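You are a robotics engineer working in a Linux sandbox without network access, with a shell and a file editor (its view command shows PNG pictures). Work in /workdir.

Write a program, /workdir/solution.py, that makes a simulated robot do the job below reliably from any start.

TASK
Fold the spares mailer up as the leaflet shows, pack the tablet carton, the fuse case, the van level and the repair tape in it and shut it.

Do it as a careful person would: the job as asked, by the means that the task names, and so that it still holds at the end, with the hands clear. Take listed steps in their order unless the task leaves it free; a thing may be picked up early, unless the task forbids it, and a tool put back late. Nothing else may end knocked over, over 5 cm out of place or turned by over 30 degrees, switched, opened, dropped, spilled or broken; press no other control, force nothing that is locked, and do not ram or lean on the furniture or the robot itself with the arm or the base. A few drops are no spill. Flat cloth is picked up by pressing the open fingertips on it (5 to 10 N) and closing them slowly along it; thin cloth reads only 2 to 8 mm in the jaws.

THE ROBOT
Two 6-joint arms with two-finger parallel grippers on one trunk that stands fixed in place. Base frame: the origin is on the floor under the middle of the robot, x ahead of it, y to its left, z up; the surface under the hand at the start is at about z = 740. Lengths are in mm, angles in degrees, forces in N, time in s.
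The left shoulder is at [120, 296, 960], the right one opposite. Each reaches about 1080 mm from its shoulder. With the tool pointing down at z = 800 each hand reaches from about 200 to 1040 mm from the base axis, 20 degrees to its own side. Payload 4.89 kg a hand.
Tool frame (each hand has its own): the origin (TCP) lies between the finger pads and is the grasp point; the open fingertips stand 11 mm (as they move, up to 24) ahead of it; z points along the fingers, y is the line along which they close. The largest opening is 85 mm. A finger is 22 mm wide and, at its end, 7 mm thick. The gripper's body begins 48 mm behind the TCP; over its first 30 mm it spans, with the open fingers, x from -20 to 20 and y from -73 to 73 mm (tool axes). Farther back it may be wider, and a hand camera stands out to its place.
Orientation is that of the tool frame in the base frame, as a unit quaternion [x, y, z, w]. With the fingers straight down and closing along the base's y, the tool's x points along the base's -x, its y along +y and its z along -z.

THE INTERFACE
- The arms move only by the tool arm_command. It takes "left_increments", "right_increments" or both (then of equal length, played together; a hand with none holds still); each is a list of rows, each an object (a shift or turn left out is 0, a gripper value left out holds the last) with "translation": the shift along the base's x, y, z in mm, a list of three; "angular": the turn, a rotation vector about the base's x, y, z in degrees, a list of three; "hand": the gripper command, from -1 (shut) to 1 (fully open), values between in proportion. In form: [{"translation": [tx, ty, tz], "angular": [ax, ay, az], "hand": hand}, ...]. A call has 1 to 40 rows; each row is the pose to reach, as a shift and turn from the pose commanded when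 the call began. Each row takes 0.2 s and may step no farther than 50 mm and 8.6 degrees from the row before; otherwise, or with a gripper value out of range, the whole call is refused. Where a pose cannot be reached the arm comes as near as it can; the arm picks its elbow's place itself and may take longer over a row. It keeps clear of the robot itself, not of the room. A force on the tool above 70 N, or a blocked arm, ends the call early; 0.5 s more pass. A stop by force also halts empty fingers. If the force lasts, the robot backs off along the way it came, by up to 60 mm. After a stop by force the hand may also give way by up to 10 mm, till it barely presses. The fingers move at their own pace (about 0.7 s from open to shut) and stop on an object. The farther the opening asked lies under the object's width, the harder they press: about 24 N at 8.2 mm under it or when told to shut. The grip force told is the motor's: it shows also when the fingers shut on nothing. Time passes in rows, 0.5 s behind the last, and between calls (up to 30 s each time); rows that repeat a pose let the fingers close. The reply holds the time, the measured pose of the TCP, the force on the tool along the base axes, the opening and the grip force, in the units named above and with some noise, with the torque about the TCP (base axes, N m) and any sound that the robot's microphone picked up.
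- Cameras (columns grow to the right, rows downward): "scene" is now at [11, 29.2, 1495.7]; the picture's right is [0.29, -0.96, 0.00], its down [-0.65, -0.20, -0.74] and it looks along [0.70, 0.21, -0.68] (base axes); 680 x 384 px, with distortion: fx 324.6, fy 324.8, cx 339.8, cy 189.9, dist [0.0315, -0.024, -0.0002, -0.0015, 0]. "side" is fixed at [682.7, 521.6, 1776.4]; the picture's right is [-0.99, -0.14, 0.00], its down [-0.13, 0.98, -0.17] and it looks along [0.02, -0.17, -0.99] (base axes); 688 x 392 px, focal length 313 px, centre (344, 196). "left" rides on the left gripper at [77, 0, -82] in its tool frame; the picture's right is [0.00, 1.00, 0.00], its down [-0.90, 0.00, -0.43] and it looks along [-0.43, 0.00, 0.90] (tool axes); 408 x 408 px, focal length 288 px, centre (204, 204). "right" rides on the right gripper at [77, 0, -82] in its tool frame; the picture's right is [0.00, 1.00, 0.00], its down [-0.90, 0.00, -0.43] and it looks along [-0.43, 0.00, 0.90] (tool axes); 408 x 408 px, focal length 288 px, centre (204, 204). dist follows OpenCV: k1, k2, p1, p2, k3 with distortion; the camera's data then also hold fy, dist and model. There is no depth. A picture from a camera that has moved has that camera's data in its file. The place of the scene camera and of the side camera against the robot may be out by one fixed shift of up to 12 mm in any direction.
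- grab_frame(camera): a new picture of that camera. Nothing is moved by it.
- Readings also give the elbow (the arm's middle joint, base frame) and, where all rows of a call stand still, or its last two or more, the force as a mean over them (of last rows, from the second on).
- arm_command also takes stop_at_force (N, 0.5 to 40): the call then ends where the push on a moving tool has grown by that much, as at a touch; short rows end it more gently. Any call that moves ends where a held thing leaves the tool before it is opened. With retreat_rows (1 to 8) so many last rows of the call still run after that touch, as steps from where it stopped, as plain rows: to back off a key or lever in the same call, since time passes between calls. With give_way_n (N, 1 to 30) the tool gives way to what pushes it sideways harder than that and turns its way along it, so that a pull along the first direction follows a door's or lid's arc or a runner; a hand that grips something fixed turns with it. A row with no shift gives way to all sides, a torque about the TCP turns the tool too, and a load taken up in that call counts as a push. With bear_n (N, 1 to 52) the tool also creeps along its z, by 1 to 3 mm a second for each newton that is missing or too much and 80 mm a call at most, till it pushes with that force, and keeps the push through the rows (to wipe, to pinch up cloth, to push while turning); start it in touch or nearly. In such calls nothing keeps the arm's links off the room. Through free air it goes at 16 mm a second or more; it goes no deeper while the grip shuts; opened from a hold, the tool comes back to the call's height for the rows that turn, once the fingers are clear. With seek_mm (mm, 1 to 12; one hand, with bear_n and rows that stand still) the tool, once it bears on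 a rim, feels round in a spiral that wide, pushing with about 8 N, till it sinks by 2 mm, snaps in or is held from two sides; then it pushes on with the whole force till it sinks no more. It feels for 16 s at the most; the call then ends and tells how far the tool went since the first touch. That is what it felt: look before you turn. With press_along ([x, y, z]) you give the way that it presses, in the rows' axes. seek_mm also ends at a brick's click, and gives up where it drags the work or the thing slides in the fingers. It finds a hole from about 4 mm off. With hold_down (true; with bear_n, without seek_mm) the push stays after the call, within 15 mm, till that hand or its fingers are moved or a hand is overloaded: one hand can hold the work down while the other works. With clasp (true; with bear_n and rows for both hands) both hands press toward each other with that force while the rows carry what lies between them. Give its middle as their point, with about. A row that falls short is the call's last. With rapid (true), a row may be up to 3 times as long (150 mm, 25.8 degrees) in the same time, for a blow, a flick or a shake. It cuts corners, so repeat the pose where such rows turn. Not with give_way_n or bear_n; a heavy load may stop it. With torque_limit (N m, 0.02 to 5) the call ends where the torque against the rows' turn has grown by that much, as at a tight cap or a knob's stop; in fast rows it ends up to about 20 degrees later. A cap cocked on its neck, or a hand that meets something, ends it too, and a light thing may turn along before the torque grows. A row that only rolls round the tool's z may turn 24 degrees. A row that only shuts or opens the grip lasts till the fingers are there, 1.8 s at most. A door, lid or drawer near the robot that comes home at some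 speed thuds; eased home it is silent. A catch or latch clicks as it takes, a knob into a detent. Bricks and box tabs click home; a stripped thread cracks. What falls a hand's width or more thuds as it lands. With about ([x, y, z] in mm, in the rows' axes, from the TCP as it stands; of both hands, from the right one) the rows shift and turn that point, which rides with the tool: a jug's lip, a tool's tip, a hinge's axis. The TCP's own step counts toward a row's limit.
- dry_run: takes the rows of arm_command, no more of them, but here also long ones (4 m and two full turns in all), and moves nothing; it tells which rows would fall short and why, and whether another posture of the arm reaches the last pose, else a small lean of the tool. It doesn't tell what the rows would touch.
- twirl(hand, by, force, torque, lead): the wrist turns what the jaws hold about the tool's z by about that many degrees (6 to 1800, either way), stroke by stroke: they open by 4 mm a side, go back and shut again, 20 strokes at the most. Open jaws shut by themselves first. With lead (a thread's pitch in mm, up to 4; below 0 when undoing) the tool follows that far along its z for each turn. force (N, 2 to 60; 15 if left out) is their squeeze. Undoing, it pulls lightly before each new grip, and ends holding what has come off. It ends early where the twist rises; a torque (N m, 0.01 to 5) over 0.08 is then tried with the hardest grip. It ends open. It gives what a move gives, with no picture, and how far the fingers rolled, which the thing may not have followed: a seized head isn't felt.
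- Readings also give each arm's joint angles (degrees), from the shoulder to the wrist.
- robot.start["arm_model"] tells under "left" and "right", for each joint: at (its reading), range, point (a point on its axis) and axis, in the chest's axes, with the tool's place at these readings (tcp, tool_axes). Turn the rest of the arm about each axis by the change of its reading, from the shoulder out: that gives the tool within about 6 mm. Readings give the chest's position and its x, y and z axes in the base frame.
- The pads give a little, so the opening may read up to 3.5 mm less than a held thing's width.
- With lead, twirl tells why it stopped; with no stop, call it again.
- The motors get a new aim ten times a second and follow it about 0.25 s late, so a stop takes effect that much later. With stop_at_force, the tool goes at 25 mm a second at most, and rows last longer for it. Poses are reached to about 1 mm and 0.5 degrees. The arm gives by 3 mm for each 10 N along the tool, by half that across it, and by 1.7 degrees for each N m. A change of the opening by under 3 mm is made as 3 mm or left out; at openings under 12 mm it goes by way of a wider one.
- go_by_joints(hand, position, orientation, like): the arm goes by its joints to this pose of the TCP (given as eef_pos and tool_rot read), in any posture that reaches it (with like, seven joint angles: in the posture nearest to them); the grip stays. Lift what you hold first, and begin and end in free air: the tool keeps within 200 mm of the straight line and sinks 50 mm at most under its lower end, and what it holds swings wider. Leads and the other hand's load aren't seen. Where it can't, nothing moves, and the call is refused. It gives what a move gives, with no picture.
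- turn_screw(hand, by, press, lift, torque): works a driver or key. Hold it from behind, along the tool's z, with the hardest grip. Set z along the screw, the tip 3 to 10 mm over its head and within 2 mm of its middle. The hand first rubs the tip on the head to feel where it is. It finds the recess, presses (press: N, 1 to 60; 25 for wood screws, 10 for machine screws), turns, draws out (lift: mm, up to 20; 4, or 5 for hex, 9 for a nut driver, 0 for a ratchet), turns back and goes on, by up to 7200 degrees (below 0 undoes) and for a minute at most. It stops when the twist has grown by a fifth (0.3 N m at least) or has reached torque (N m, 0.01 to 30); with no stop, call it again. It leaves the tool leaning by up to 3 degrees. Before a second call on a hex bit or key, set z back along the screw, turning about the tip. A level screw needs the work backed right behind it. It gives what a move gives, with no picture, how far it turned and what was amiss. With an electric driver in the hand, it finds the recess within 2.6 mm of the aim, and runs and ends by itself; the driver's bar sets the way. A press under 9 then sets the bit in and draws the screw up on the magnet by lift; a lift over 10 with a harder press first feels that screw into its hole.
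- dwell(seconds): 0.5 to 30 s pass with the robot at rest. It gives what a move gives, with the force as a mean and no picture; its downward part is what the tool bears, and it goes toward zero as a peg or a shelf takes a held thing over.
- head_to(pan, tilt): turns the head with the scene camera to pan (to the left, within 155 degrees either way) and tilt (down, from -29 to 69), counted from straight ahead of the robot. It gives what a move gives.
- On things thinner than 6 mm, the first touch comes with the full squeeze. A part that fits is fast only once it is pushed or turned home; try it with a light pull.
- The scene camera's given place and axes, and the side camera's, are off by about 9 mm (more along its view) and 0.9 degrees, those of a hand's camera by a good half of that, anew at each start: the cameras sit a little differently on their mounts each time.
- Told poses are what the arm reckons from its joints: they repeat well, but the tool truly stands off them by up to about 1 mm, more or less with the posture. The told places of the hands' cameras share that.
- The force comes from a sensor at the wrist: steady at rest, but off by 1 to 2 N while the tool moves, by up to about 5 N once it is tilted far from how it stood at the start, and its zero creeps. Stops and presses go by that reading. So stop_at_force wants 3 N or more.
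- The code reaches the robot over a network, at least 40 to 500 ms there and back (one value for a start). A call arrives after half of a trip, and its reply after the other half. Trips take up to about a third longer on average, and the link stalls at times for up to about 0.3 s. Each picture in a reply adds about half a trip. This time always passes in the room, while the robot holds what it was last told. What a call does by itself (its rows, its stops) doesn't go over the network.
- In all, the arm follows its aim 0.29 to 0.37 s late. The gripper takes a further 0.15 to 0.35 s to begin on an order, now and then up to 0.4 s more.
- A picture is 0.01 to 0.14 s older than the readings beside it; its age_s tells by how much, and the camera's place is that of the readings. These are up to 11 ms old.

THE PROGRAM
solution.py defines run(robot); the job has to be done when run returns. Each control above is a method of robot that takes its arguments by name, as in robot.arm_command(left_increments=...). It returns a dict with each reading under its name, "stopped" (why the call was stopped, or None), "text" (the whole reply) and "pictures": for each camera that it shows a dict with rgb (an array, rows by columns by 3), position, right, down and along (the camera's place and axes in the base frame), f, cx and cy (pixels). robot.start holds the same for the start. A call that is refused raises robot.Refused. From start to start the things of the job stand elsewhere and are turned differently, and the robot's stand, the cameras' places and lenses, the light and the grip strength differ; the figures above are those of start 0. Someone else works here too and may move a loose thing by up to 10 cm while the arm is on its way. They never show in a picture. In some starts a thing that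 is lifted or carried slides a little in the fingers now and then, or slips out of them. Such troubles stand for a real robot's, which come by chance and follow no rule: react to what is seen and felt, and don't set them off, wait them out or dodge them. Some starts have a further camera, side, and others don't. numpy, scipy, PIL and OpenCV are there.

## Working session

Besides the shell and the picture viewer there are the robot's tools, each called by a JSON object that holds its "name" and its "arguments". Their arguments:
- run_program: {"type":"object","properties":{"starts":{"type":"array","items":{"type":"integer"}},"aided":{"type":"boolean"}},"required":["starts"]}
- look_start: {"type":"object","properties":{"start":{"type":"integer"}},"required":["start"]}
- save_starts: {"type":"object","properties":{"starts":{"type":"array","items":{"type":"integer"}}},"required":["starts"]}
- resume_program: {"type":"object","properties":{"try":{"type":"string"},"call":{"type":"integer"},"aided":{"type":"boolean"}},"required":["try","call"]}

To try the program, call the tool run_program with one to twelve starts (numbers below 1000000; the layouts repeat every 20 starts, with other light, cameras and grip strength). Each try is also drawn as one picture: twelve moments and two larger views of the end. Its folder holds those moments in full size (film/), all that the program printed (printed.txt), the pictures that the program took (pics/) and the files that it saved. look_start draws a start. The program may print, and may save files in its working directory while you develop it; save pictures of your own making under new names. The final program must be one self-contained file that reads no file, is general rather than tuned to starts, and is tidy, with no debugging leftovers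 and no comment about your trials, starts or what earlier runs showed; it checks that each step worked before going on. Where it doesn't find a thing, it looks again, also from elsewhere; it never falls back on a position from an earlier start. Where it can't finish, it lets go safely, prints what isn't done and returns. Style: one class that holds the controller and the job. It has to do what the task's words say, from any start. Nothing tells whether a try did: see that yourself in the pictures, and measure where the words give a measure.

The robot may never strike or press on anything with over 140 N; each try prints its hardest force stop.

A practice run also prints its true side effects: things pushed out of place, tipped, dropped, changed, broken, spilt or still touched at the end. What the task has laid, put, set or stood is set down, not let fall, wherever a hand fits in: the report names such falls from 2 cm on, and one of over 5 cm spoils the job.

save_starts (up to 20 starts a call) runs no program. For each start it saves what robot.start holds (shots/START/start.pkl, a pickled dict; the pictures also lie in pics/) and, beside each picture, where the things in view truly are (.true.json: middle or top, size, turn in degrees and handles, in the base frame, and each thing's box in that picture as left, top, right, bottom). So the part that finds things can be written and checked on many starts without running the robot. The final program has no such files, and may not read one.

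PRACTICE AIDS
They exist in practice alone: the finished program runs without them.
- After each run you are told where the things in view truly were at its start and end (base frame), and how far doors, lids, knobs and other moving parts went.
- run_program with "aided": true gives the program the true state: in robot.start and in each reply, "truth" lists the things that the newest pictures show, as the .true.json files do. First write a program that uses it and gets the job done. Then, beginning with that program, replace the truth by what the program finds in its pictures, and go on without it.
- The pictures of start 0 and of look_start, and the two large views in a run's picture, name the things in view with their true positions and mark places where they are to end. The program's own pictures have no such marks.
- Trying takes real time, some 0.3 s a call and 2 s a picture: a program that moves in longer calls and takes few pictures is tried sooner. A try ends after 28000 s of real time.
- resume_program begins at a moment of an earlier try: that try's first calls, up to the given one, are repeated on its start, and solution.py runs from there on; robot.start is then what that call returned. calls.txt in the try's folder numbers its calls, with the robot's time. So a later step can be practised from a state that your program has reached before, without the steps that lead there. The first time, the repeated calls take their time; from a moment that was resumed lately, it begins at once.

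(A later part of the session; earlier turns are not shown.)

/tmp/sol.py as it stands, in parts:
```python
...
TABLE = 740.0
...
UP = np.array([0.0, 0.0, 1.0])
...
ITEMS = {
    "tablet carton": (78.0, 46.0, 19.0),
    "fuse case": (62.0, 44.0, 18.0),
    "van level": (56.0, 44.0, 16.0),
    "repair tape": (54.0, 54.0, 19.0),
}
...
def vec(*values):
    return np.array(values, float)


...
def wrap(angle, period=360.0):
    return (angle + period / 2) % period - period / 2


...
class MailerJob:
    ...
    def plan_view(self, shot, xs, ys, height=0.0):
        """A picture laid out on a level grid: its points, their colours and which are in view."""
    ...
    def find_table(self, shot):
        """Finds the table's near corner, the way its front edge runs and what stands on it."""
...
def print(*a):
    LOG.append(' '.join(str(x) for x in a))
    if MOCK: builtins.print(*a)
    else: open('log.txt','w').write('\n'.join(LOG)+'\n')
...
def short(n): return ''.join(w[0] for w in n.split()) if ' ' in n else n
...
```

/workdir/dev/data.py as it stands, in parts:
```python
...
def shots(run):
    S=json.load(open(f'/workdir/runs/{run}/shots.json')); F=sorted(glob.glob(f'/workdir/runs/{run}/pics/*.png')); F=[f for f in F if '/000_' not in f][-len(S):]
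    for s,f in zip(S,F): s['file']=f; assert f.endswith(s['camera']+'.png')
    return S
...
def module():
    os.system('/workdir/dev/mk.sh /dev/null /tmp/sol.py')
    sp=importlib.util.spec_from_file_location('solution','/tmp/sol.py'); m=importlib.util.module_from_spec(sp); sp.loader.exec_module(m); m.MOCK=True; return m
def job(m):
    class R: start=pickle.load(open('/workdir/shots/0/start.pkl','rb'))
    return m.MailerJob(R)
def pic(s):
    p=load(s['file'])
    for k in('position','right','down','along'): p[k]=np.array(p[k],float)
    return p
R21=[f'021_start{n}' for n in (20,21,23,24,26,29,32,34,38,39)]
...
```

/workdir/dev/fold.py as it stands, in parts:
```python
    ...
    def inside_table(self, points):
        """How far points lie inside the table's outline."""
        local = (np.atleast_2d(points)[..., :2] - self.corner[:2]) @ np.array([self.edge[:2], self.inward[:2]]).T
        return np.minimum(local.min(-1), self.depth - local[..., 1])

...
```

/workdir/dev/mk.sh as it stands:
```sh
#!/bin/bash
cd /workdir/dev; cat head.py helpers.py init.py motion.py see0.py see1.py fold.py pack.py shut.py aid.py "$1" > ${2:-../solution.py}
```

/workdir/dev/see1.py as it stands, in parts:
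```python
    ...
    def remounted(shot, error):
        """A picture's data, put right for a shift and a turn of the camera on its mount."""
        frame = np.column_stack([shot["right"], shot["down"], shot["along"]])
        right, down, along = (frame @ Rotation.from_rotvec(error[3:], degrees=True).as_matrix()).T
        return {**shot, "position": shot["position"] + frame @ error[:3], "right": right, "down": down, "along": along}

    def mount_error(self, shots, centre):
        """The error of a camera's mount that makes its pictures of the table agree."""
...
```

```bash
cd /workdir/dev; cat mock.py geo.py data.py v1.py v5.py crop.py; ls ../runs ../shots ../start0; ls ../runs/021_start4 ../runs/021_start4/pics | head -60
```

```text
import sys,pickle,importlib.util,numpy as np,glob,os
sys.path.insert(0,'/workdir/dev')
from geo import Arm,gripper,pdist,Rot,A,rz,unit
from common import truth
OLD={'front ear':'fe','back ear':'be','outer wall':'out','wall top':'top','inner wall':'in','wing':'wing'}
def old(n):
    w=n.split(' ',1); return OLD[w[1]]+w[0][0].upper() if len(w)>1 else n
def segd(a,b,c,d):
    t=np.linspace(0,1,12)[:,None]; P=a+(b-a)*t; Q=c+(d-c)*t; return np.linalg.norm(P[:,None]-Q,axis=2).min()
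class Mock:
    mock=1
    class Refused(Exception): pass
    def __init__(s,n,verbose=1):
        s.start=pickle.load(open(f'/workdir/shots/{n}/start.pkl','rb')); s.T=truth(n); s.start['truth']=list(s.T.values()); s.v=verbose
        s.arm={h:Arm(h,s.start) for h in('left','right')}; s.q={h:a.q0.copy() for h,a in s.arm.items()}
        s.cmd={h:a.fk(a.q0)[:2] for h,a in s.arm.items()}; s.g={h:85. for h in s.arm}; s.t=0; s.job=None; s.n=0; s.F={h:0 for h in s.arm}; s.bad=[]
    def state(s,stopped=None):
        o={'t':s.t,'stopped':stopped,'text':'','pictures':{}}; j=s.job
        for h in s.arm:
            p,R=s.cmd[h]; o[h+'_eef_pos']=list(p); o[h+'_tool_rot']=list(Rot.from_matrix(R).as_quat()); o[h+'_grip_width']=round(max(s.g[h],2.5),1); o[h+'_wrist_force']=[0,0,s.F[h]]; o[h+'_grasp_force']=20
            q=s.q[h]; o[h+'_joint angles']=[q[0],q[1],0,*q[2:]]
        if j is not None and j.origin is not None:
            s.T['spares mailer']=dict(s.T['spares mailer'],centre=list(j.origin),yaw=j.yaw)
            for n,(c,y) in j.items.items(): s.T[n]=dict(s.T[n],centre=list(c),yaw=y)
        o['truth']=[t for t in s.T.values() if 'now' not in t]
        return o
    def arm_command(s,left_increments=None,right_increments=None,**kw):
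        s.n+=1; inc={h:r for h,r in(('left',left_increments),('right',right_increments)) if r}; N=len(next(iter(inc.values()))); assert N<=40 and all(len(r)==N for r in inc.values())
        base=dict(s.cmd); msg={}; touch={}; stop=None
        f=sys._getframe(); names=[]
        while f:
            if f.f_code.co_filename.endswith('solution.py') and f.f_code.co_name not in('call','move','go','run','jaws'): names.append(f'{f.f_code.co_name}:{f.f_lineno}')
            f=f.f_back
        if 'stop_at_force' in kw: N=max(1,N//2); stop=f'stopped in row {N}: touch'
        def worst(k,v,i):
            if k not in msg or v<msg[k][0]: msg[k]=(round(float(v),1),i)
        for i in range(N):
            for h,r in inc.items():
                p=base[h][0]+r[i]['translation']; R=Rot.from_rotvec(r[i]['angular'],degrees=True).as_matrix()@base[h][1]
                dp=np.linalg.norm(p-s.cmd[h][0]); rv=Rot.from_matrix(R@s.cmd[h][1].T).as_rotvec(degrees=True); da=np.linalg.norm(rv)
                assert dp<=50 and (da<=8.6 or (da<=24 and dp<.1 and abs(rv@R[:,2])>.999*da)),(dp,da,names)
                q,e=s.arm[h].ik(p,R,s.q[h]); dq=abs(q-s.q[h]).max(); s.q[h]=q; s.cmd[h]=(p,R); s.g[h]=(r[i]['hand']+1)*42.5; s.F[h]=kw.get('bear_n',0)
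                if e>1: worst(h+' IK',-e,i)
                if dq>25: worst(h+' jump',-dq,i)
                m=np.minimum(q-s.arm[h].lim[:,0],s.arm[h].lim[:,1]-q)
                if m.min()<6: worst(f'{h} limit{m.argmin()}',m.min(),i)
                if abs(np.sin(np.radians(q[4])))<.25: worst(h+' sing',abs(np.sin(np.radians(q[4])))*57,i)
                H=gripper(s.g[h])@R.T+p; j=s.job
                if j is not None and hasattr(j,'corner'):
                    low=H[H[:,2]<746]
                    if len(low):
                        low=low[j.inside_table(low)>-10]
                        if len(low) and low[:,2].min()<742: worst(h+' table',low[:,2].min()-740,i)
                    if s.v>1 and j.origin is not None:
                        L=(H-j.origin)@rz(j.yaw); L=L[(L[:,2]<235)&(abs(L[:,0])<235)&(L[:,1]>-130)&(L[:,1]<290)]
                        if len(L):
                            for k,d in pdist(L,{old(k):v for k,v in j.angles.items()}).items():
                                if d<4: touch.setdefault(h[0]+':'+k,[]).append(i)
            C={h:s.arm[h].capsules(s.q[h]) for h in s.arm}
            d=min(segd(a,b,c,e)-r1-r2 for a,b,r1 in C['left'][2:] for c,e,r2 in C['right'][2:])
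            if d<25: worst('arms',d,i)
            if np.linalg.norm(s.cmd['left'][0]-s.cmd['right'][0])<320:
                from scipy.spatial import cKDTree
                Hs=[gripper(s.g[h])[::5]@s.cmd[h][1].T+s.cmd[h][0] for h in s.arm]; d=cKDTree(Hs[0]).query(Hs[1],distance_upper_bound=30)[0].min()
                if d<25: worst('hands',d,i)
            for h in s.arm:
                for a,b,r in C[h][2:5]:
                    z=min(a[2],b[2])-r-740
                    if z<30: worst(h+' wristlow',z,i)
                    for w in a+(b-a)*np.linspace(0,1,5)[:,None]:
                        if w[0]-r<100 and abs(w[1])-r<150: worst(h+' trunk',w[0]-r,i)
                j=s.job
                if j is not None and hasattr(j,'fixtures'):
                    if not hasattr(s,'leaf'):
                        F=j.fixtures.data[:-1]-j.corner[:2]; u=F@j.edge[:2]; v=F@j.inward[:2]; k=(u<1100)&(v>300); v0=np.percentile(v[k],1); u0=u[k&(v<v0+30)].min()
                        a_,b_=np.meshgrid(np.linspace(0,420,43),np.linspace(0,1,34)); 
                        from scipy.spatial import cKDTree as K
                        s.leaf=K(j.corner+(u0+a_.reshape(-1,1))*j.edge+(v0+193*b_.reshape(-1,1))*j.inward+A(0,0,265)*b_.reshape(-1,1))
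                        if s.v: print('   leaflet foot',round(u0),round(v0))
                    P=np.vstack([np.c_[a+(b-a)*np.linspace(0,1,10)[:,None],np.full(10,r+8)] for a,b,r in C[h][2:]]+[np.c_[gripper(s.g[h])[::7]@s.cmd[h][1].T+s.cmd[h][0],np.zeros(len(gripper(s.g[h])[::7]))]])
                    d=(s.leaf.query(P[:,:3],distance_upper_bound=120)[0]-P[:,3]).min()
                    if d<20: worst(h+' leaflet',d,i)
                    if j.origin is not None and j.angles['back']:
                        Q=np.vstack([np.c_[a+(b-a)*np.linspace(0,1,10)[:,None],np.full(10,r+5)] for a,b,r in C[h][1:5]]); L=(Q[:,:3]-j.origin)@rz(j.yaw)
                        d=min((np.linalg.norm(np.maximum(abs(L-c)-e,0),axis=1)-Q[:,3]).min() for c,e in((A(0,65,110),A(84,10,111)),(A(0,62,110),A(135,8,53)),(A(0,0,30),A(100,58,30))))
                        if d<20: worst(h+' armbox',d,i)
                    d=(j.depth-(P[:,:3]-j.corner)@j.inward-P[:,3]).min()
                    if d<20: worst(h+' wall',d,i)
        s.t+=N*.2+.9
        if msg: s.bad.append((names[:2],msg))
        touch={k:v for k,v in touch.items() if s.v>2 or not any(w in ' '.join(names) for w in('roll_side','fold_ear','_front_wall','raise_back','slide_out','fetch_blank'))}
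        if 'slide_out' in ' '.join(names): msg.pop('left table',0)
        if s.v and (msg or touch): print('      call',s.n,N,names[:2],msg,{k:(v[0],v[-1]) for k,v in touch.items()})
        return s.state(stop)
    def grab_frame(s,camera):
        s.t+=.4; o=s.state(); return {'pictures':{camera:s.start['pictures'][camera]},'truth':o['truth'],'text':''}
    def head_to(s,**k): s.t+=1.5; return s.state()
    def dwell(s,seconds): s.t+=seconds+.4; return s.state()
def load():
    sp=importlib.util.spec_from_file_location('solution','/workdir/solution.py'); m=importlib.util.module_from_spec(sp); sp.loader.exec_module(m); return m
if __name__=='__main__':
    m=load(); m.MOCK=True; v=int(sys.argv[1]); init=m.Aided.__init__
    def hook(j,robot): init(j,robot); robot.job=j
    m.Aided.__init__=hook
    if v<3: m.Aided.note=lambda *a,**k:None
    for n in sys.argv[2:]:
        r=Mock(int(n),v); print('== start',n); m.run(r); print('calls',r.n,'t',round(r.t))
import numpy as np, pickle, cv2
from scipy.spatial.transform import Rotation as Rot
from PIL import Image
from base import A,unit,rz,rot,frame
np.set_printoptions(suppress=True,precision=1,linewidth=160)
START=pickle.load(open('/workdir/shots/0/start.pkl','rb'))
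class Arm:
    def __init__(s,h,st=START):
        m=st['arm_model'][h]; i=[0,1,3,4,5,6]
        s.q0=A(m['at'])[i]; s.lim=A(m['range'])[i]; s.pt=A(m['point'])[i]+A(0,0,960); s.ax=A(m['axis'])[i]; s.ax/=np.linalg.norm(s.ax,axis=1)[:,None]
        s.tcp=A(m['tcp'])+A(0,0,960); s.R=Rot.from_matrix(A(m['tool_axes']).T).as_matrix()
    def fk(s,q):
        R=np.eye(3); t=np.zeros(3); P=[];X=[]
        Rs=Rot.from_rotvec(s.ax*np.radians(q-s.q0)[:,None]).as_matrix()
        for p,a,r in zip(s.pt,s.ax,Rs):
            P.append(R@p+t); X.append(R@a); t=R@(p-r@p)+t; R=R@r
        return R@s.tcp+t,R@s.R,np.array(P),np.array(X)
    def ik(s,p,R,q,n=30):
        q=q.copy()
        for _ in range(n):
            t,T,P,X=s.fk(q); e=np.r_[p-t,200*Rot.from_matrix(R@T.T).as_rotvec()]
            if np.linalg.norm(e)<.05: break
            J=np.vstack([np.cross(X,t-P).T,200*X.T]); d=np.degrees(J.T@np.linalg.solve(J@J.T+25*np.eye(6),e))
            q=np.clip(q+d*min(1,15/abs(d).max()),s.lim[:,0],s.lim[:,1])
        return q,np.linalg.norm(e)
    def capsules(s,q):
        t,T,P,X=s.fk(q); sh=P[1]; ax=X[1]; sg=np.sign((P[2]-P[1])@ax)
        el=P[2]; w1=P[3]; w2=P[4]; w3=P[5]; el2=el+ax*((w1-el)@ax)
        return [(sh,el,58),(el,el2,58),(el2,w1,45),(w1-unit(w2-w1)*10,w2,42),(w2-unit(w3-w2)*45,w3,42),(w3-T[:,2]*140,t-T[:,2]*100,42)]
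def tiplen(g): return 24.3-13.3*(g/85)**2.1
def boxpts(lo,hi,h=3):
    g=[np.linspace(a,b,max(2,int(np.ceil((b-a)/h))+1)) for a,b in zip(lo,hi)]
    P=np.stack(np.meshgrid(*g,indexing='ij'),-1).reshape(-1,3)
    return P[((P==A(lo))|(P==A(hi))).any(1)]
def link(a,b,r,w,h=3):
    a,b=A(a),A(b); L=np.linalg.norm(b-a); u=(b-a)/L
    P=boxpts((-w,-r*.7,-r),(w,L+r*.7,r),h)
    return np.c_[P[:,0],a[0]+u[0]*P[:,1]-u[1]*P[:,2],a[1]+u[1]*P[:,1]+u[0]*P[:,2]]
_c={}
def gripper(g):
    g=round(g)
    if g in _c: return _c[g]
    L=tiplen(g); y=g/2
    kn=A(y+25,L-50); el=A(62+4*g/85,-71-10*g/85)
    F=[boxpts((-11,y,L-38),(11,y+6.3,L),2),boxpts((-7.5,y+6,L-42),(7.5,y+13.5,L-7),2.5),link((y+7.5,L-45),kn,6.5,13),link(kn,el,6.5,17,4),link((y+7.5,L-45),(13,-78),6.5,19,4),link(el,(31,-84),6,10,4)]
    F=np.vstack(F); F=np.vstack([F,F*A(1,-1,1)])
    B=[boxpts((-17,-18,-80),(17,18,-56),5)]
    for z in range(-68,-200,-6):
        a=np.linspace(0,2*np.pi,36,endpoint=False); r=min(39,22+(-68-z)*.8); B.append(np.c_[r*np.cos(a),r*np.sin(a),a*0+z])
    C=boxpts((-14,-17,-34),(14,17,0),4)@np.array([[.9026,0,.4305],[0,1,0],[-.4305,0,.9026]])+A(77,0,-82)
    _c[g]=np.vstack([F]+B+[C,boxpts((-54,-21,-128),(-30,21,-83),4),boxpts((35,-6,-125),(75,6,-105),5)]); return _c[g]
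def hand(p,R,g): return gripper(g)@R.T+p
# panel: parent, pivot(x,y), outward direction, outline
def mir(P): return [(-x,y) for x,y in P]
def sym(P): return P+mir(P)[::-1]
PAN={'base':(None,(0,0),(0,0),sym([(98.2,-56.5),(98.2,56.5)])),
 'front':('base',(0,-56.5),(0,-1),sym([(95,-56.5),(95,-114.5)])),
 'back':('base',(0,56.5),(0,1),sym([(95,56.5),(95,114.8)])),
 'lid':('back',(0,114.8),(0,1),sym([(87,114.8),(87,224.2)])),
 'tuck':('lid',(0,224.2),(0,1),sym([(84,224.2),(84,255),(78,270),(64,276)]))}
for s_,n in ((1,'R'),(-1,'L')):
    f=(lambda P:P) if s_>0 else mir
    ear=[(95,59.5),(145,59.5),(145,100),(122,113),(95,113)]
    PAN['fe'+n]=('front',(95*s_,0),(s_,0),f([(x,-y) for x,y in ear])); PAN['be'+n]=('back',(95*s_,0),(s_,0),f(ear))
    PAN['out'+n]=('base',(98.2*s_,0),(s_,0),f([(98.2,-58),(156.3,-58),(156.3,58),(98.2,58)]))
    PAN['top'+n]=('out'+n,(156.3*s_,0),(s_,0),f([(156.3,-55),(163.1,-55),(163.1,55),(156.3,55)]))
    PAN['in'+n]=('top'+n,(163.1*s_,0),(s_,0),f([(163.1,-54),(220,-52),(220,52),(163.1,54)]))
    PAN['wing'+n]=('lid',(87*s_,0),(s_,0),f([(87,118),(103,123),(118,138),(135,166),(135,206),(87,218)]))
def panels(ang):
    T={}
    for n,(par,pv,out,P) in PAN.items():
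        if par is None: T[n]=(np.eye(3),np.zeros(3)); continue
        r=rot(np.cross((*out,0),(0,0,1)),ang.get(n,0)); p=A(*pv,1.5); R,t=T[par]
        T[n]=(R@r,R@(p-r@p)+t)
    return T
def pdist(pts,ang,names=None):
    out={}
    for n,(R,t) in panels(ang).items():
        if names and n not in names: continue
        q=(pts-t)@R; P=A(PAN[n][3]); E=np.roll(P,-1,0)-P
        N=np.c_[E[:,1],-E[:,0]]/np.linalg.norm(E,axis=1)[:,None]
        if N[0]@(P[0]-P.mean(0))<0: N=-N
        d=(q[:,:2]@N.T-(N*P).sum(1)).max(1); z=abs(q[:,2]-1.5)-1.5
        out[n]=float((np.hypot(np.maximum(d,0),np.maximum(z,0))+np.minimum(np.maximum(d,z),0)).min())
    return out
def near(pts,ang,lim=8):
    d=pdist(pts,ang); d['table']=pts[:,2].min(); return {k:round(float(v),1) for k,v in d.items() if v<lim}
def tip(point,z,x,g=0):
    R=frame(z,x); return A(point)-R[:,2]*tiplen(g),R,g
def draw(ang,hands,views=((0,-1,.05),(1,0,.05),(0,-.01,1)),S=1.0):
    ims=[]
    for v in views:
        v=unit(v); r=unit(np.cross((0,0,1),v)); u=np.cross(v,r); im=np.full((400,460,3),255,np.uint8)
        pr=lambda P:np.c_[230+S*(P-A(0,30,90))@r,200-S*(P-A(0,30,90))@u].astype(np.int32)
        for H,col in zip(hands,((200,60,60),(60,60,220))):
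            for a,b in pr(H):
                if 0<=a<460 and 0<=b<400: im[b,a]=col
        for n,(R,t) in panels(ang).items():
            P=A(PAN[n][3]); cv2.polylines(im,[pr(np.c_[P,np.full(len(P),1.5)]@R.T+t)],True,(0,120,0),1,cv2.LINE_AA)
        ims.append(im)
    return np.hstack(ims)
import json,glob,numpy as np
from common import load
def shots(run):
    S=json.load(open(f'/workdir/runs/{run}/shots.json')); F=sorted(glob.glob(f'/workdir/runs/{run}/pics/*.png')); F=[f for f in F if '/000_' not in f][-len(S):]
    for s,f in zip(S,F): s['file']=f; assert f.endswith(s['camera']+'.png')
    return S
import importlib.util,pickle,os,time
def module():
    os.system('/workdir/dev/mk.sh /dev/null /tmp/sol.py')
    sp=importlib.util.spec_from_file_location('solution','/tmp/sol.py'); m=importlib.util.module_from_spec(sp); sp.loader.exec_module(m); m.MOCK=True; return m
def job(m):
    class R: start=pickle.load(open('/workdir/shots/0/start.pkl','rb'))
    return m.MailerJob(R)
def pic(s):
    p=load(s['file'])
    for k in('position','right','down','along'): p[k]=np.array(p[k],float)
    return p
R21=[f'021_start{n}' for n in (20,21,23,24,26,29,32,34,38,39)]
np.set_printoptions(suppress=True,precision=1,linewidth=200)
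from data import *
m=module()
for r in R21:
    S=shots(r); j=job(m); sc=pic(S[0]); j.find_table(sc); T=S[0]['alltruth']['spares mailer']; o=m.vec(*T['centre'][:2],740)
    t=time.time(); P=j.search_mailer(sc,m.vec(750,200,740),330,np.arange(-180,180,2.5),3.0); t=time.time()-t
    far=[p for p in P if abs(m.wrap(p[2]-P[0][2]))>8 or np.linalg.norm(p[1]-P[0][1])>25]
    print(r,'scene %.1fs'%t,'score %.0f next %.0f'%(P[0][0],far[0][0]),(P[0][1]-o)[:2],m.wrap(P[0][2]-T['yaw']),end=' | ')
    c=j.corner+j.edge*380+j.inward*280; E={}
    for h in('right','left'):
        e,n,g=j.mount_error([pic(s) for s in S if s['camera']==h][:4],c); E[h]=e; print(h[0],e,n,len(g(e))//2,end=' ')
    s=[s for s in S if s['camera']=='left'][4]
    for p in (pic(s),j.remounted(pic(s),E['left'])):
        col=p['rgb'].astype('f4'); f=m.edge_field(col,np.ones(col.shape[:2],bool))
        Q=j.search_mailer(p,P[0][1],60,P[0][2]+np.arange(-6,7,2.),2.0)
        sc_,oo,yy=j.fit_mailer(p,f,*Q[0][1:]); print('| %.2f'%sc_,(oo-o)[:2],round(m.wrap(yy-T['yaw']),1),end=' ')
    print()
from data import *
import sys
m=module()
for r in R21[:4]:
    S=shots(r); j=job(m); j.find_table(pic(S[0])); c=j.corner+j.edge*380+j.inward*280
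    for h in('right','left'):
        for s,(off,az,ht) in zip([s for s in S if s['camera']==h],(((-50,50),135,230),((60,0),180,190),((-50,-50),225,230),((0,0),180,270))):
            p=j.overlook(c+m.vec(*off,0),ht,az); print(np.array(s['readings'][h+'_eef_pos'])-p.p,end='')
    print()
for r in ('018_start0','018_start4','020_start4','016_start17'):
    j=job(m); ang={}
    for s in shots(r):
        if s['camera']=='scene' or s['caller'][1] not in('locate','fold_ear'): continue
        T=s['alltruth']; M=T['spares mailer']; o=m.vec(*M['centre'][:2],740)
        if np.linalg.norm(o-s['origin'])>100: continue
        j.angles=dict(s['angles'])
        for k in j.angles:
            if 'wall top' in k and j.angles[k]: j.angles[k]=81.5
            if 'inner' in k and j.angles[k]: j.angles[k]=98.
        if T.get('tuck'): j.angles['tuck']=T['tuck']['now']
        p=pic(s); col=p['rgb'].astype('f4'); t=time.time(); f=m.edge_field(col,np.ones(col.shape[:2],bool))
        Q=j.search_mailer(p,o,120,M['yaw']+np.arange(-20,21,2.),2.5)
        sc,j.origin,j.yaw=j.fit_mailer(p,f,*Q[0][1:]); t=time.time()-t
        far=[q for q in Q if abs(q[2]-Q[0][2])>5 or np.linalg.norm(q[1]-Q[0][1])>15]
        print(r[-8:],s['n'],s['camera'],'%.1fs %.0f/%.0f %.2f'%(t,Q[0][0],far[0][0],sc),((j.origin-o)@m.turn(m.UP,M['yaw']))[:2],round(m.wrap(j.yaw-M['yaw']),1),end=' ')
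        for k in j.angles:
            if (k in('front','back') or 'ear' in k or 'wing' in k) and j.angles[k] and not j.angles[k.split()[0]+' outer wall' if 'ear' in k else 'base'] and ('wing' in k or not j.angles['left outer wall']):
                a,q=j.measure_crease(p,f,k,np.arange(0,125,3.)); print(m.short(k),'%d/%d(%d)'%(a,T.get(k,{}).get('now',-1),q),end=' ')
        print()
import json,glob,sys,numpy as np,cv2
from PIL import Image
from common import *
run=sys.argv[1]; cam=sys.argv[2]; a,b=int(sys.argv[3]),int(sys.argv[4]); cols=int(sys.argv[5]); Z=int(sys.argv[6]) if len(sys.argv)>6 else 320
S=json.load(open(f'../runs/{run}/shots.json')); F=[f for f in sorted(glob.glob(f'../runs/{run}/pics/*.png'))]
F=F[-len(S):]
out=[]
for s,f in zip(S,F):
    if not(a<=s['n']<=b) or s['camera'] not in cam: continue
    p=load(f); im=p['rgb']
    if s['camera']=='scene' and s['origin']:
        u,v=project(p,np.array(s['origin'])+(0,0,110)); W=75; K=Z/2/W
        im=cv2.warpAffine(im,np.array([[K,0,K*(W-u+.5)],[0,K,K*(W-v+.5)]],float),(Z,Z),flags=cv2.INTER_CUBIC)
    else: im=cv2.resize(im,(Z,Z),interpolation=cv2.INTER_AREA)
    im=np.clip(255*(im/255.)**.8,0,255).astype('u1'); cv2.putText(im,str(s['n']),(3,14),0,.5,(255,255,0),1)
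    out.append(im)
while len(out)%cols: out.append(out[0]*0)
Image.fromarray(np.vstack([np.hstack(out[i:i+cols]) for i in range(0,len(out),cols)])).save('/tmp/m.png'); print(len(out))
../runs:
002_start4
003_start4
004_start4
005_start4
006_start4
007_start4
008_start4
009_start4
010_start4
011_start4
011_start6
011_start9
012_start14
013_start17
014_start0
014_start17
014_start4
015_start4
016_start17
016_start4
017_start0
017_start4
018_start0
018_start4
019_start4
020_start4
021_start20
021_start21
021_start23
021_start24
021_start26
021_start29
021_start32
021_start34
021_start38
021_start39

../shots:
0
1
10
11
12
13
14
15
16
17
18
19
2
3
4
5
6
7
8
9

../start0:
picsls: cannot access '../runs/021_start4': No such file or directory
ls: cannot access '../runs/021_start4/pics': No such file or directory
```

View /workdir/start0/pics/000_scene.png

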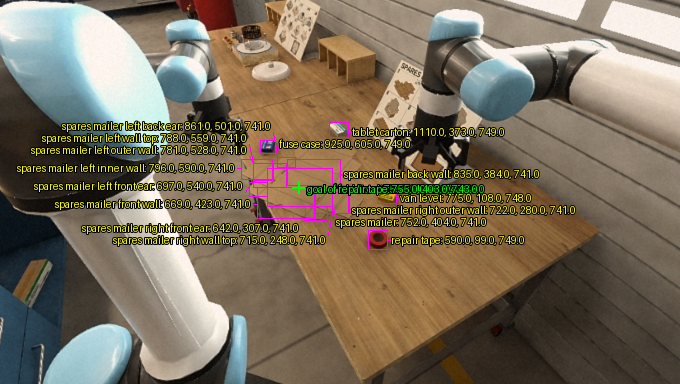

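```bash
cd /workdir/dev; cat common.py; cat > /tmp/a.py <<'E'
import sys; sys.path.insert(0,'/workdir/dev')
from data import *
import cv2
from PIL import Image
rows=[]
for r in R21:
    S=shots(r); T0=S[0]['alltruth']; T1=S[-1]['alltruth']
    print(r,{k:np.round(np.array(T1[k]['centre'])-T0[k]['centre']).tolist() for k in T0 if np.linalg.norm(np.array(T1[k]['centre'])-T0[k]['centre'])>1})
    L=[s for s in S if 'find_item' in s['caller']]
    rows.append(np.hstack([cv2.resize(pic(s)['rgb'],(204,204),interpolation=cv2.INTER_AREA) for s in L]))
Image.fromarray(np.hstack([np.vstack(rows[:5]),np.vstack(rows[5:])])).save('/tmp/m.png')
E
python3 /tmp/a.py; cat ../runs/021_start20/printed.txt | head; ls ../runs/021_start20
```

```text
import numpy as np, cv2, json, glob, pickle
from PIL import Image
def project(p,P):
    P=np.asarray(P,float); d=P-np.array(p['position'])
    z=d@np.array(p['along']); zz=np.where(z>1,z,1)
    x=d@np.array(p['right'])/zz; y=d@np.array(p['down'])/zz
    ok=z>1
    if 'dist' in p:
        k1,k2,p1,p2,k3=p['dist']; r2=x*x+y*y; ok=ok&(r2<2.0)
        g=1+k1*r2+k2*r2**2+k3*r2**3
        x,y=x*g+2*p1*x*y+p2*(r2+2*x*x), y*g+p1*(r2+2*y*y)+2*p2*x*y
    u=p['f']*x+p['cx']; v=p.get('fy',p['f'])*y+p['cy']
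    return np.where(ok,u,-1e4),np.where(ok,v,-1e4)
def truth(s):
    th={}
    for f in glob.glob(f'/workdir/shots/{s}/pics/*.true.json'):
        for t in json.load(open(f))['things']: th[t['name']]=t
    return th
def load(path):
    p=json.load(open(path.replace('.png','.json'))); p['rgb']=np.array(Image.open(path).convert('RGB')); return p
calls.txt
film
film.png
log.txt
pics
printed.txt
shots.json
solution.pyTraceback (most recent call last):
  File "/tmp/a.py", line 8, in <module>
    print(r,{k:np.round(np.array(T1[k]['centre'])-T0[k]['centre']).tolist() for k in T0 if np.linalg.norm(np.array(T1[k]['centre'])-T0[k]['centre'])>1})
                                                                                                                   ~~~~~^^^^^^^^^^
KeyError: 'centre'
```

View /tmp/m.png

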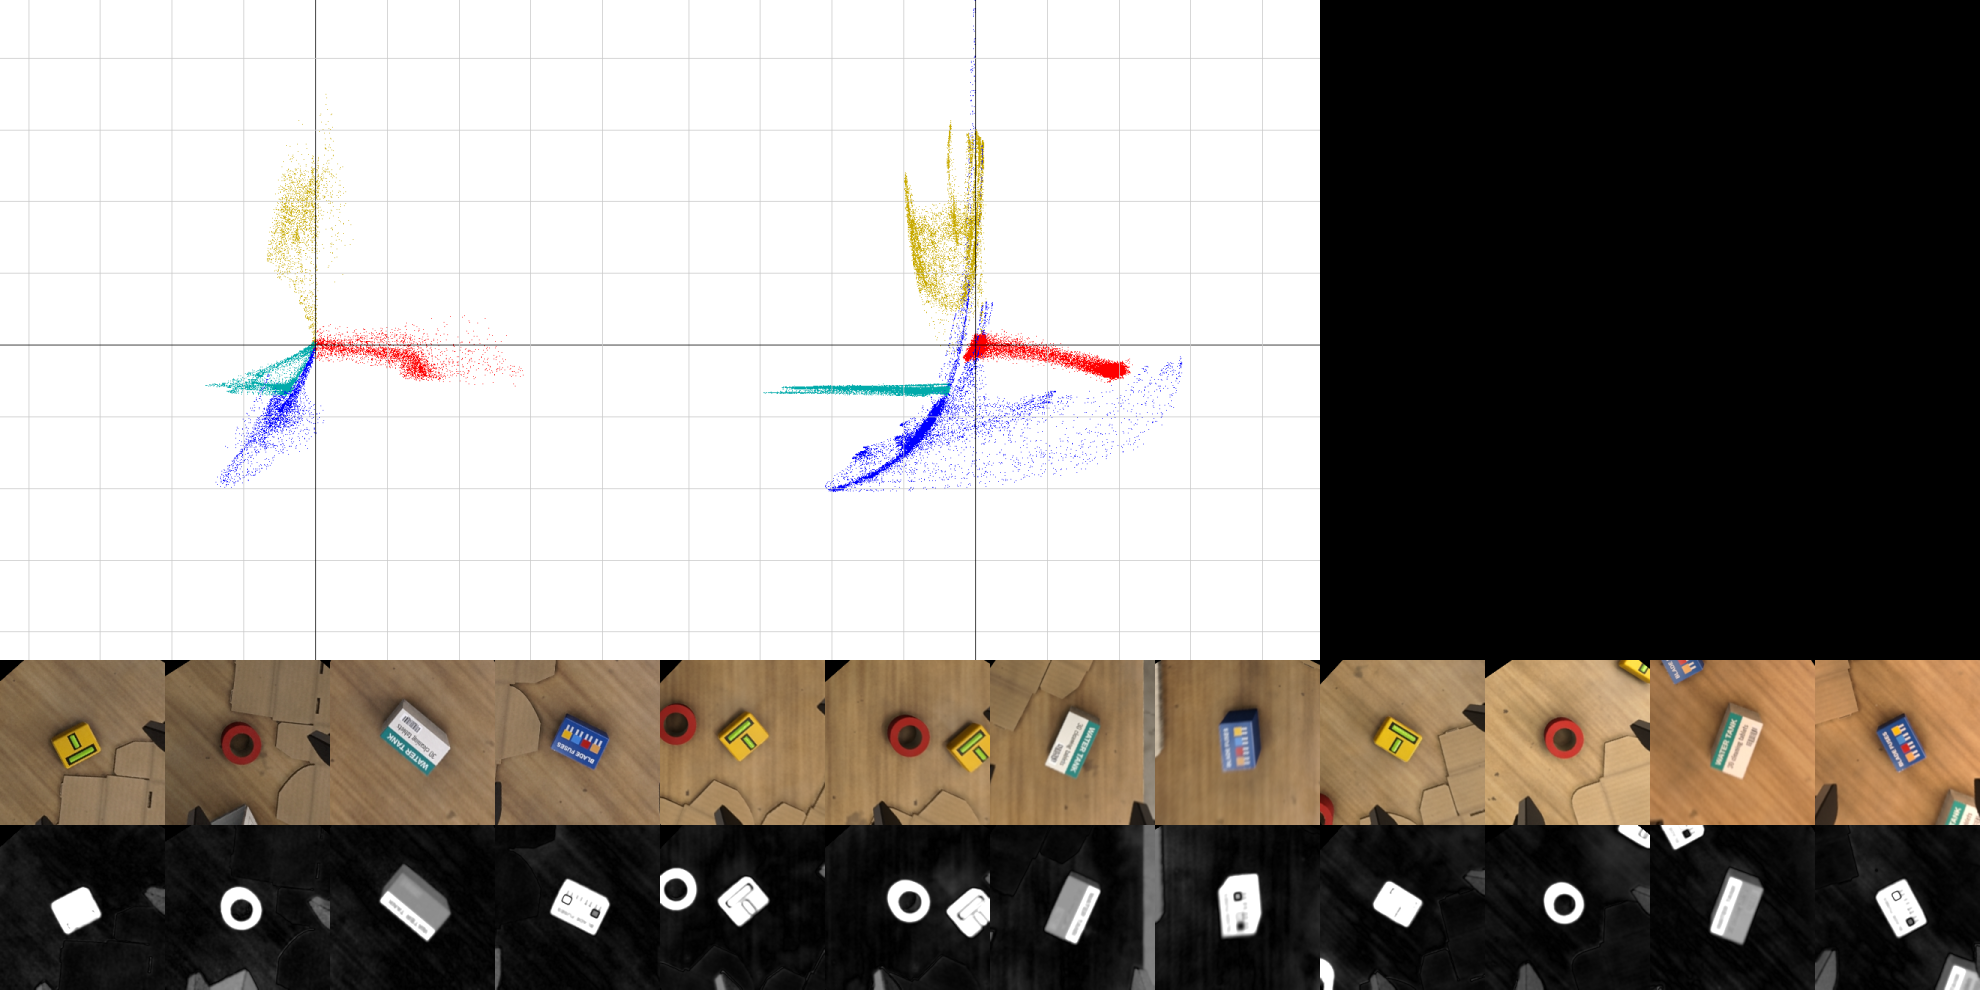

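```bash
cd /workdir/dev; cat > see2.py <<'E'

    def spot_item(self, shot, name, centre, radius, cell, floor=0.0):
        """The place and heading of a thing that lies `floor` over the table within `radius` of `centre`, or None."""
        length, width, height = ITEMS[name]
        steps = np.arange(-radius - 60, radius + 60, cell)
        points, colours, seen = self.plan_view(shot, centre[0] + steps, centre[1] + steps, floor + height / 2)
        seen &= self.inside_table(points) > -10
        if seen.sum() * cell ** 2 < 4 * length * width:
            return None
        body, key = item_colours(name, colours, seen)
        labels, _ = ndimage.label(ndimage.binary_closing(ndimage.binary_opening(body), iterations=int(np.ceil(2 / cell))))
        eye, found = shot["position"] - UP * (TABLE + floor), []
        for label in np.unique(labels[key & (labels > 0)]):
            blob = labels == label
            outline = cv2.convexHull(points[blob][:, :2].astype("f4"))[:, 0] - eye[:2]
            bottom, top = (outline * (eye[2] - z) / (eye[2] - height / 2) + eye[:2] for z in (0, height))
            area, footprint = cv2.intersectConvexConvex(bottom.astype("f4"), top.astype("f4"))
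            if area < 0.3 * length * width or (blob & key).sum() * cell ** 2 < 0.04 * length * width:
                continue
            middle, size, angle = cv2.minAreaRect(footprint)
            misfit = abs(np.sort(size) - (width, length)).max()
            if misfit < 8 + 5 * cell and not (ndimage.binary_dilation(blob, iterations=2) & ~seen).any():
                found.append((misfit, vec(*middle, TABLE), angle + 90 * (size[0] < size[1])))
        if DBG is not None: DBG.append((colours,body,key,found))
        return min(found, key=lambda place: place[0])[1:] if found else None
E
cat >> helpers.py <<'E'
DBG=None


def item_colours(name, colours, seen):
    """Which pixels may belong to a thing, and which have its telling colour, judged against the wood."""
    logs = np.log(cv2.GaussianBlur(colours, (0, 0), 0.8) + 8)
    logs -= np.median(logs[seen], axis=0)
    red, yellow, light = logs[..., 0] - logs[..., 1], logs[..., 1] - logs[..., 2], logs[..., 1]
    body, key = {
        "tablet carton": ((np.hypot(red, yellow) > 0.2) & (red < 0) & (abs(yellow + 0.2) < 0.22) & (light > -0.6), red < -0.38),
        "fuse case": (yellow < -0.42, yellow < -0.55),
        "van level": (yellow > 0.3, yellow > 0.5),
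        "repair tape": (red > 0.25, red > 0.45),
    }[name]
    return body & seen, body & key & seen
E
sed -i 's/see1.py fold.py/see1.py see2.py fold.py/' mk.sh
cat > v6.py <<'E'
from data import *
import cv2
from PIL import Image
from common import truth
m=module(); E={k:[] for k in m.ITEMS}; bad=[]
def show(D): return np.hstack([cv2.resize(D[0].astype('u1'),(200,200)),cv2.resize(np.dstack([D[1]*255,D[2]*255,D[1]*0]).astype('u1'),(200,200))])
for r in R21:
    S=shots(r); j=job(m); sc=pic(S[0]); j.find_table(sc); T=S[0]['alltruth']; c=j.corner+j.edge*380+j.inward*280; print(r[-2:],end=' ')
    for n in m.ITEMS:
        m.DBG=[]; f=j.spot_item(sc,n,m.vec(750,150,740),560,2.0); o=m.vec(*T[n]['centre'][:2],740)
        print(m.short(n),None if f is None else '%s %.0f m%.0f/%d'%((f[0]-o)[:2].round(),m.wrap(f[1]-T[n]['yaw'],180),m.DBG[0][3][0][0],len(m.DBG[0][3])),end=' ')
        if f is None: m.DBG=[]; j.spot_item(sc,n,o,40,2.0); bad.append(show(m.DBG[0]))
    print(); print('     ',end='')
    C={h:j.mount_error([pic(s) for s in S if s['camera']==h][:4],c)[0] for h in('left','right')}
    for s,n in zip([s for s in S if 'find_item' in s['caller']],('van level','repair tape','tablet carton','fuse case')):
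        o=m.vec(*s['alltruth'][n]['centre'][:2],740); m.DBG=[]
        f=j.spot_item(j.remounted(pic(s),C[s['camera']]),n,o+(10,10,0),110,0.8)
        print(m.short(n),None if f is None else '%s %.0f m%.0f'%((f[0]-o)[:2],m.wrap(f[1]-s['alltruth'][n]['yaw'],180),m.DBG[0][3][0][0]),end=' ')
        if f is None or np.linalg.norm(f[0]-o)>4: bad.append(show(m.DBG[0]))
    print()
while len(bad)%4 or not bad: bad.append(np.zeros((200,400,3),'u1'))
Image.fromarray(np.vstack([np.hstack(bad[i:i+4]) for i in range(0,len(bad),4)])).save('/tmp/m.png')
E
python3 v6.py
```

```text
20 tc [36. 10.] -1 m4/1 fc [23. 12.] -3 m7/1 vl [16.  1.] 0 m7/1 rt [14.  3.] 71 m1/1 
     vl [-0.7 -1.2] -0 m2 rt [0.1 0.1] -19 m2 tc [0.2 0.9] -0 m3 fc [-0.9  0.7] 0 m3 
21 tc [0. 7.] 3 m12/1 fc [-5.  2.] 4 m12/1 vl [-3. -2.] 5 m5/1 rt [ 1. -2.] -72 m2/1 
     vl [-0.8 -2.3] 0 m2 rt [ 0.2 -1.3] 63 m3 tc [2.4 1.8] -0 m8 fc [-1.1  0.3] 0 m4 
23 tc [26.  3.] 1 m5/1 fc [20.  2.] -1 m3/1 vl [17.  2.] -1 m5/1 rt [19.  1.] 73 m1/1 
     vl [-0.6 -1.5] -0 m2 rt [-1.4 -0.5] 28 m3 tc [-2.4  1.2] 0 m2 fc [-1.4  0.7] -1 m3 
24 tc [-11.  -5.] 1 m5/1 fc [-18.  -8.] 3 m7/1 vl [-10.  -5.] 0 m2/1 rt [-10.  -5.] 66 m2/1 
     vl [ 0.7 -0.2] -0 m2 rt [ 1.  -0.5] -69 m1 tc [2.7 0.2] 0 m4 fc [0.5 0.7] -0 m2 
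26 tc [17.  2.] 3 m8/1 fc [ 4. -1.] -1 m13/1 vl [15. -1.] 2 m5/1 rt [13.  1.] 57 m4/1 
     vl [-1.4 -1.1] 0 m2 rt [-1. -1.] -78 m2 tc None fc [ 0.5 -1.2] -0 m3 
29 tc [-23.  -9.] -3 m8/1 fc [-32.  -5.] -0 m10/1 vl [-21.  -6.] -1 m2/1 rt [-20.  -5.] 8 m3/1 
     vl [-1.5  0.5] -0 m2 rt [-1.6  1.1] -82 m2 tc [ 3.4 -2.6] 0 m7 fc [ 0.2 -0.2] 0 m3 
32 tc [-12. -12.] 2 m7/1 fc [-17. -11.] -1 m12/1 vl [-12.  -3.] -1 m6/1 rt [-15.  -4.] -52 m2/1 
     vl [-1.5 -1.2] 0 m1 rt [-0.3 -1. ] -7 m1 tc [1.3 0.8] 0 m1 fc [0.7 0.8] -1 m2 
34 tc [-17. -13.] 1 m5/1 fc [-18. -11.] -1 m10/1 vl [ -8. -10.] 1 m3/1 rt [-6. -8.] 63 m3/1 
     vl [-1.2 -0.3] -0 m2 rt [-1.5 -0.2] 63 m1 tc [-0.1 -1.1] -1 m1 fc [-0.3 -0.5] -0 m2 
38 tc [26. -6.] 2 m6/1 fc [18. -8.] 3 m7/1 vl [12. -4.] 1 m3/1 rt [12. -6.] 64 m1/1 
     vl [-0.2 -1.7] -0 m2 rt [ 0.2 -0.9] -89 m3 tc [-0.   0.1] -0 m5 fc [-2.   0.9] 0 m3 
39 tc [ -5. -13.] 5 m13/1 fc [ -9. -12.] -2 m8/1 vl [-2. -1.] -1 m5/1 rt [-3. -1.] -0 m4/1 
     vl [-2.7 -1.3] 1 m2 rt [-2.7 -0.6] 45 m2 tc [-1.9 -0.4] -1 m4 fc [-2.5 -0.3] -0 m3 
```

View /tmp/m.png

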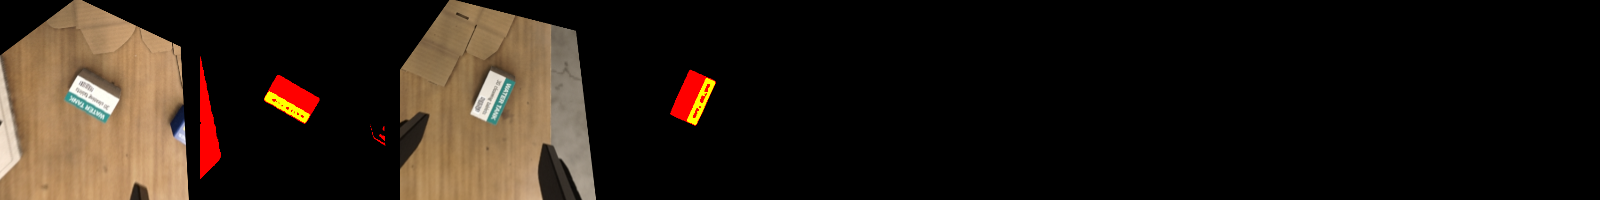

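```bash
cd /workdir/dev; python3 - <<'E'
s=open('see2.py').read()
a=s.index("        for label in np.unique"); b=s.index("        if DBG")
s=s[:a]+'''        for label in np.unique(labels[key & (labels > 0)]):
            blob = labels == label
            if (blob & key).sum() * cell ** 2 < 0.04 * length * width or (ndimage.binary_dilation(blob) & ~seen).any():
                continue
            outline = cv2.convexHull(points[blob][:, :2].astype("f4"))[:, 0] - eye[:2]
            bottom, top = ((outline * (eye[2] - z) / (eye[2] - height / 2) + eye[:2]).astype("f4") for z in (0, height))
            # Shaded sides may be missing from the blob, which then shows the top alone.
            for footprint in (top, cv2.intersectConvexConvex(bottom, top)[1]):
                if footprint is not None:
                    middle, size, angle = cv2.minAreaRect(footprint)
                    misfit = abs(np.sort(size) - (width, length) - 2 * cell).max()
                    if misfit < 7 + 5 * cell:
                        found.append((misfit, vec(*middle, TABLE), angle + 90 * (size[0] < size[1])))
'''+s[b:]
open('see2.py','w').write(s)
E
python3 v6.py
cat > /tmp/a.py <<'E'
import sys; sys.path.insert(0,'/workdir/dev')
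from data import *
for r in sorted(os.listdir('/workdir/runs')):
    if not os.path.exists(f'/workdir/runs/{r}/shots.json') or not r.startswith('021'): continue
    S=shots(r); T0=S[0]['alltruth']; T1=S[-1]['alltruth']
    print(r,{k:np.round(np.array(T1[k]['centre'])-T0[k]['centre']).tolist() for k in T0 if 'centre' in T0[k] and np.linalg.norm(np.array(T1[k]['centre'])-T0[k]['centre'])>1})
print(S[0]['alltruth'].keys()); print(S[0]['alltruth']['spares mailer']); print(S[0]['alltruth']['front'])
E
python3 /tmp/a.py
```

```text
20 tc [36. 10.] -1 m8/1 fc [23. 12.] -3 m15/2 vl [16.  1.] 0 m15/2 rt [14.  3.] 71 m9/2 
     vl [-2.9 -2.6] -0 m0 rt [-2.5 -2.6] 26 m3 tc [0.2 0.9] -0 m9 fc [-3.6  0. ] -0 m1 
21 tc [-12.  -1.] -0 m13/2 fc [-17.  -3.] 4 m9/2 vl [-3. -2.] 5 m7/2 rt [ 1. -2.] -72 m11/2 
     vl [-2.7 -4. ] 0 m0 rt [-2.4 -2.9] -27 m1 tc [-2.   0.4] -1 m1 fc [-7.9  0.3] 0 m5 
23 tc [26.  3.] 1 m1/1 fc [20.  2.] -1 m11/2 vl [17.  2.] -1 m8/2 rt [19.  1.] 73 m13/2 
     vl [-3.1 -2.9] -0 m2 rt [-4.1 -1.5] -62 m1 tc [-2.4  1.2] 0 m8 fc [-4.2  1.5] -1 m2 
24 tc [-11.  -5.] 1 m16/2 fc [-30. -10.] 3 m10/2 vl [-15.  -6.] 0 m3/2 rt [-10.  -5.] 66 m9/2 
     vl [-1.  -2.5] -0 m3 rt [ 1.  -0.5] -69 m3 tc [2.7 0.2] 0 m8 fc [0.5 0.7] -0 m5 
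26 tc [4. 3.] 3 m11/2 fc [-9. -2.] -1 m4/1 vl [10. -1.] 1 m4/2 rt [5. 0.] -78 m7/2 
     vl [-3.3 -2.9] 0 m1 rt [-1. -1.] -78 m4 tc [-1.1 -0.3] -0 m1 fc [ 0.5 -1.2] -0 m11 
29 tc [-35. -11.] -3 m11/2 fc [-44.  -4.] -0 m9/2 vl [-21.  -6.] -1 m5/2 rt [-25.  -5.] -82 m2/2 
     vl [-3.6 -1.3] -0 m2 rt [-3.9 -1.1] 8 m3 tc [-0.8 -0.7] 0 m1 fc [ 0.2 -0.2] 0 m4 
32 tc [-12. -12.] 2 m17/2 fc [-30. -14.] -1 m9/2 vl [-12.  -3.] -1 m9/2 rt [-15.  -4.] -52 m6/1 
     vl [-4.  -1.5] 0 m2 rt [-0.3 -1. ] -7 m5 tc [1.3 0.8] 0 m9 fc [0.7 0.8] -1 m10 
34 tc [-17. -13.] 1 m16/2 fc [-31. -16.] -1 m9/2 vl [ -8. -10.] 1 m7/2 rt [-6. -8.] 63 m11/2 
     vl [-3.4 -2.4] -0 m3 rt [-4.1 -1.3] -27 m2 tc [-0.1 -1.1] -1 m5 fc [-0.3 -0.5] -0 m8 
38 tc [26. -6.] 2 m13/2 fc [18. -8.] 3 m14/2 vl [12. -4.] 1 m8/2 rt [12. -6.] 64 m11/2 
     vl [-1.6 -3.9] -0 m2 rt [-2.3 -2.2] 1 m1 tc [-6.9 -0.6] -0 m5 fc [-4.9  0.3] 0 m1 
39 tc [-17. -19.] -0 m12/2 fc [-21. -16.] -2 m9/2 vl [-2. -1.] -1 m7/2 rt [-3. -1.] -0 m13/2 
     vl [-4.5 -3. ] 1 m1 rt [-5.3 -1.9] 63 m3 tc [-7.6 -0.9] -1 m4 fc [-7.3  0.5] -0 m5 
021_start20 {}
021_start21 {}
021_start23 {}
021_start24 {}
021_start26 {}
021_start29 {}
021_start32 {}
021_start34 {}
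021_start38 {}
021_start39 {}
dict_keys(['spares mailer', 'tablet carton', 'inside', 'fuse case', 'van level', 'repair tape', 'left front ear', 'front', 'left outer wall', 'left wall top', 'right inner wall', 'left inner wall', 'right front ear', 'right wall top', 'left back ear', 'back'])
{'name': 'spares mailer', 'centre': [714.0, 356.0, 741.0], 'size': [196.0, 113.0, 3.0], 'yaw': -106.0, 'tilt': 0, 'foot_top_z': [740.0, 743.0]}
{'name': 'spares mailer front wall', 'centre': [632.0, 379.0, 741.0], 'moves': 'turns', 'axis': [0.27, 0.96, 0.0], 'pivot': [660.0, 371.0, 741.0], 'now': 0.0, 'shut_open': [90.0, 0.0]}
```

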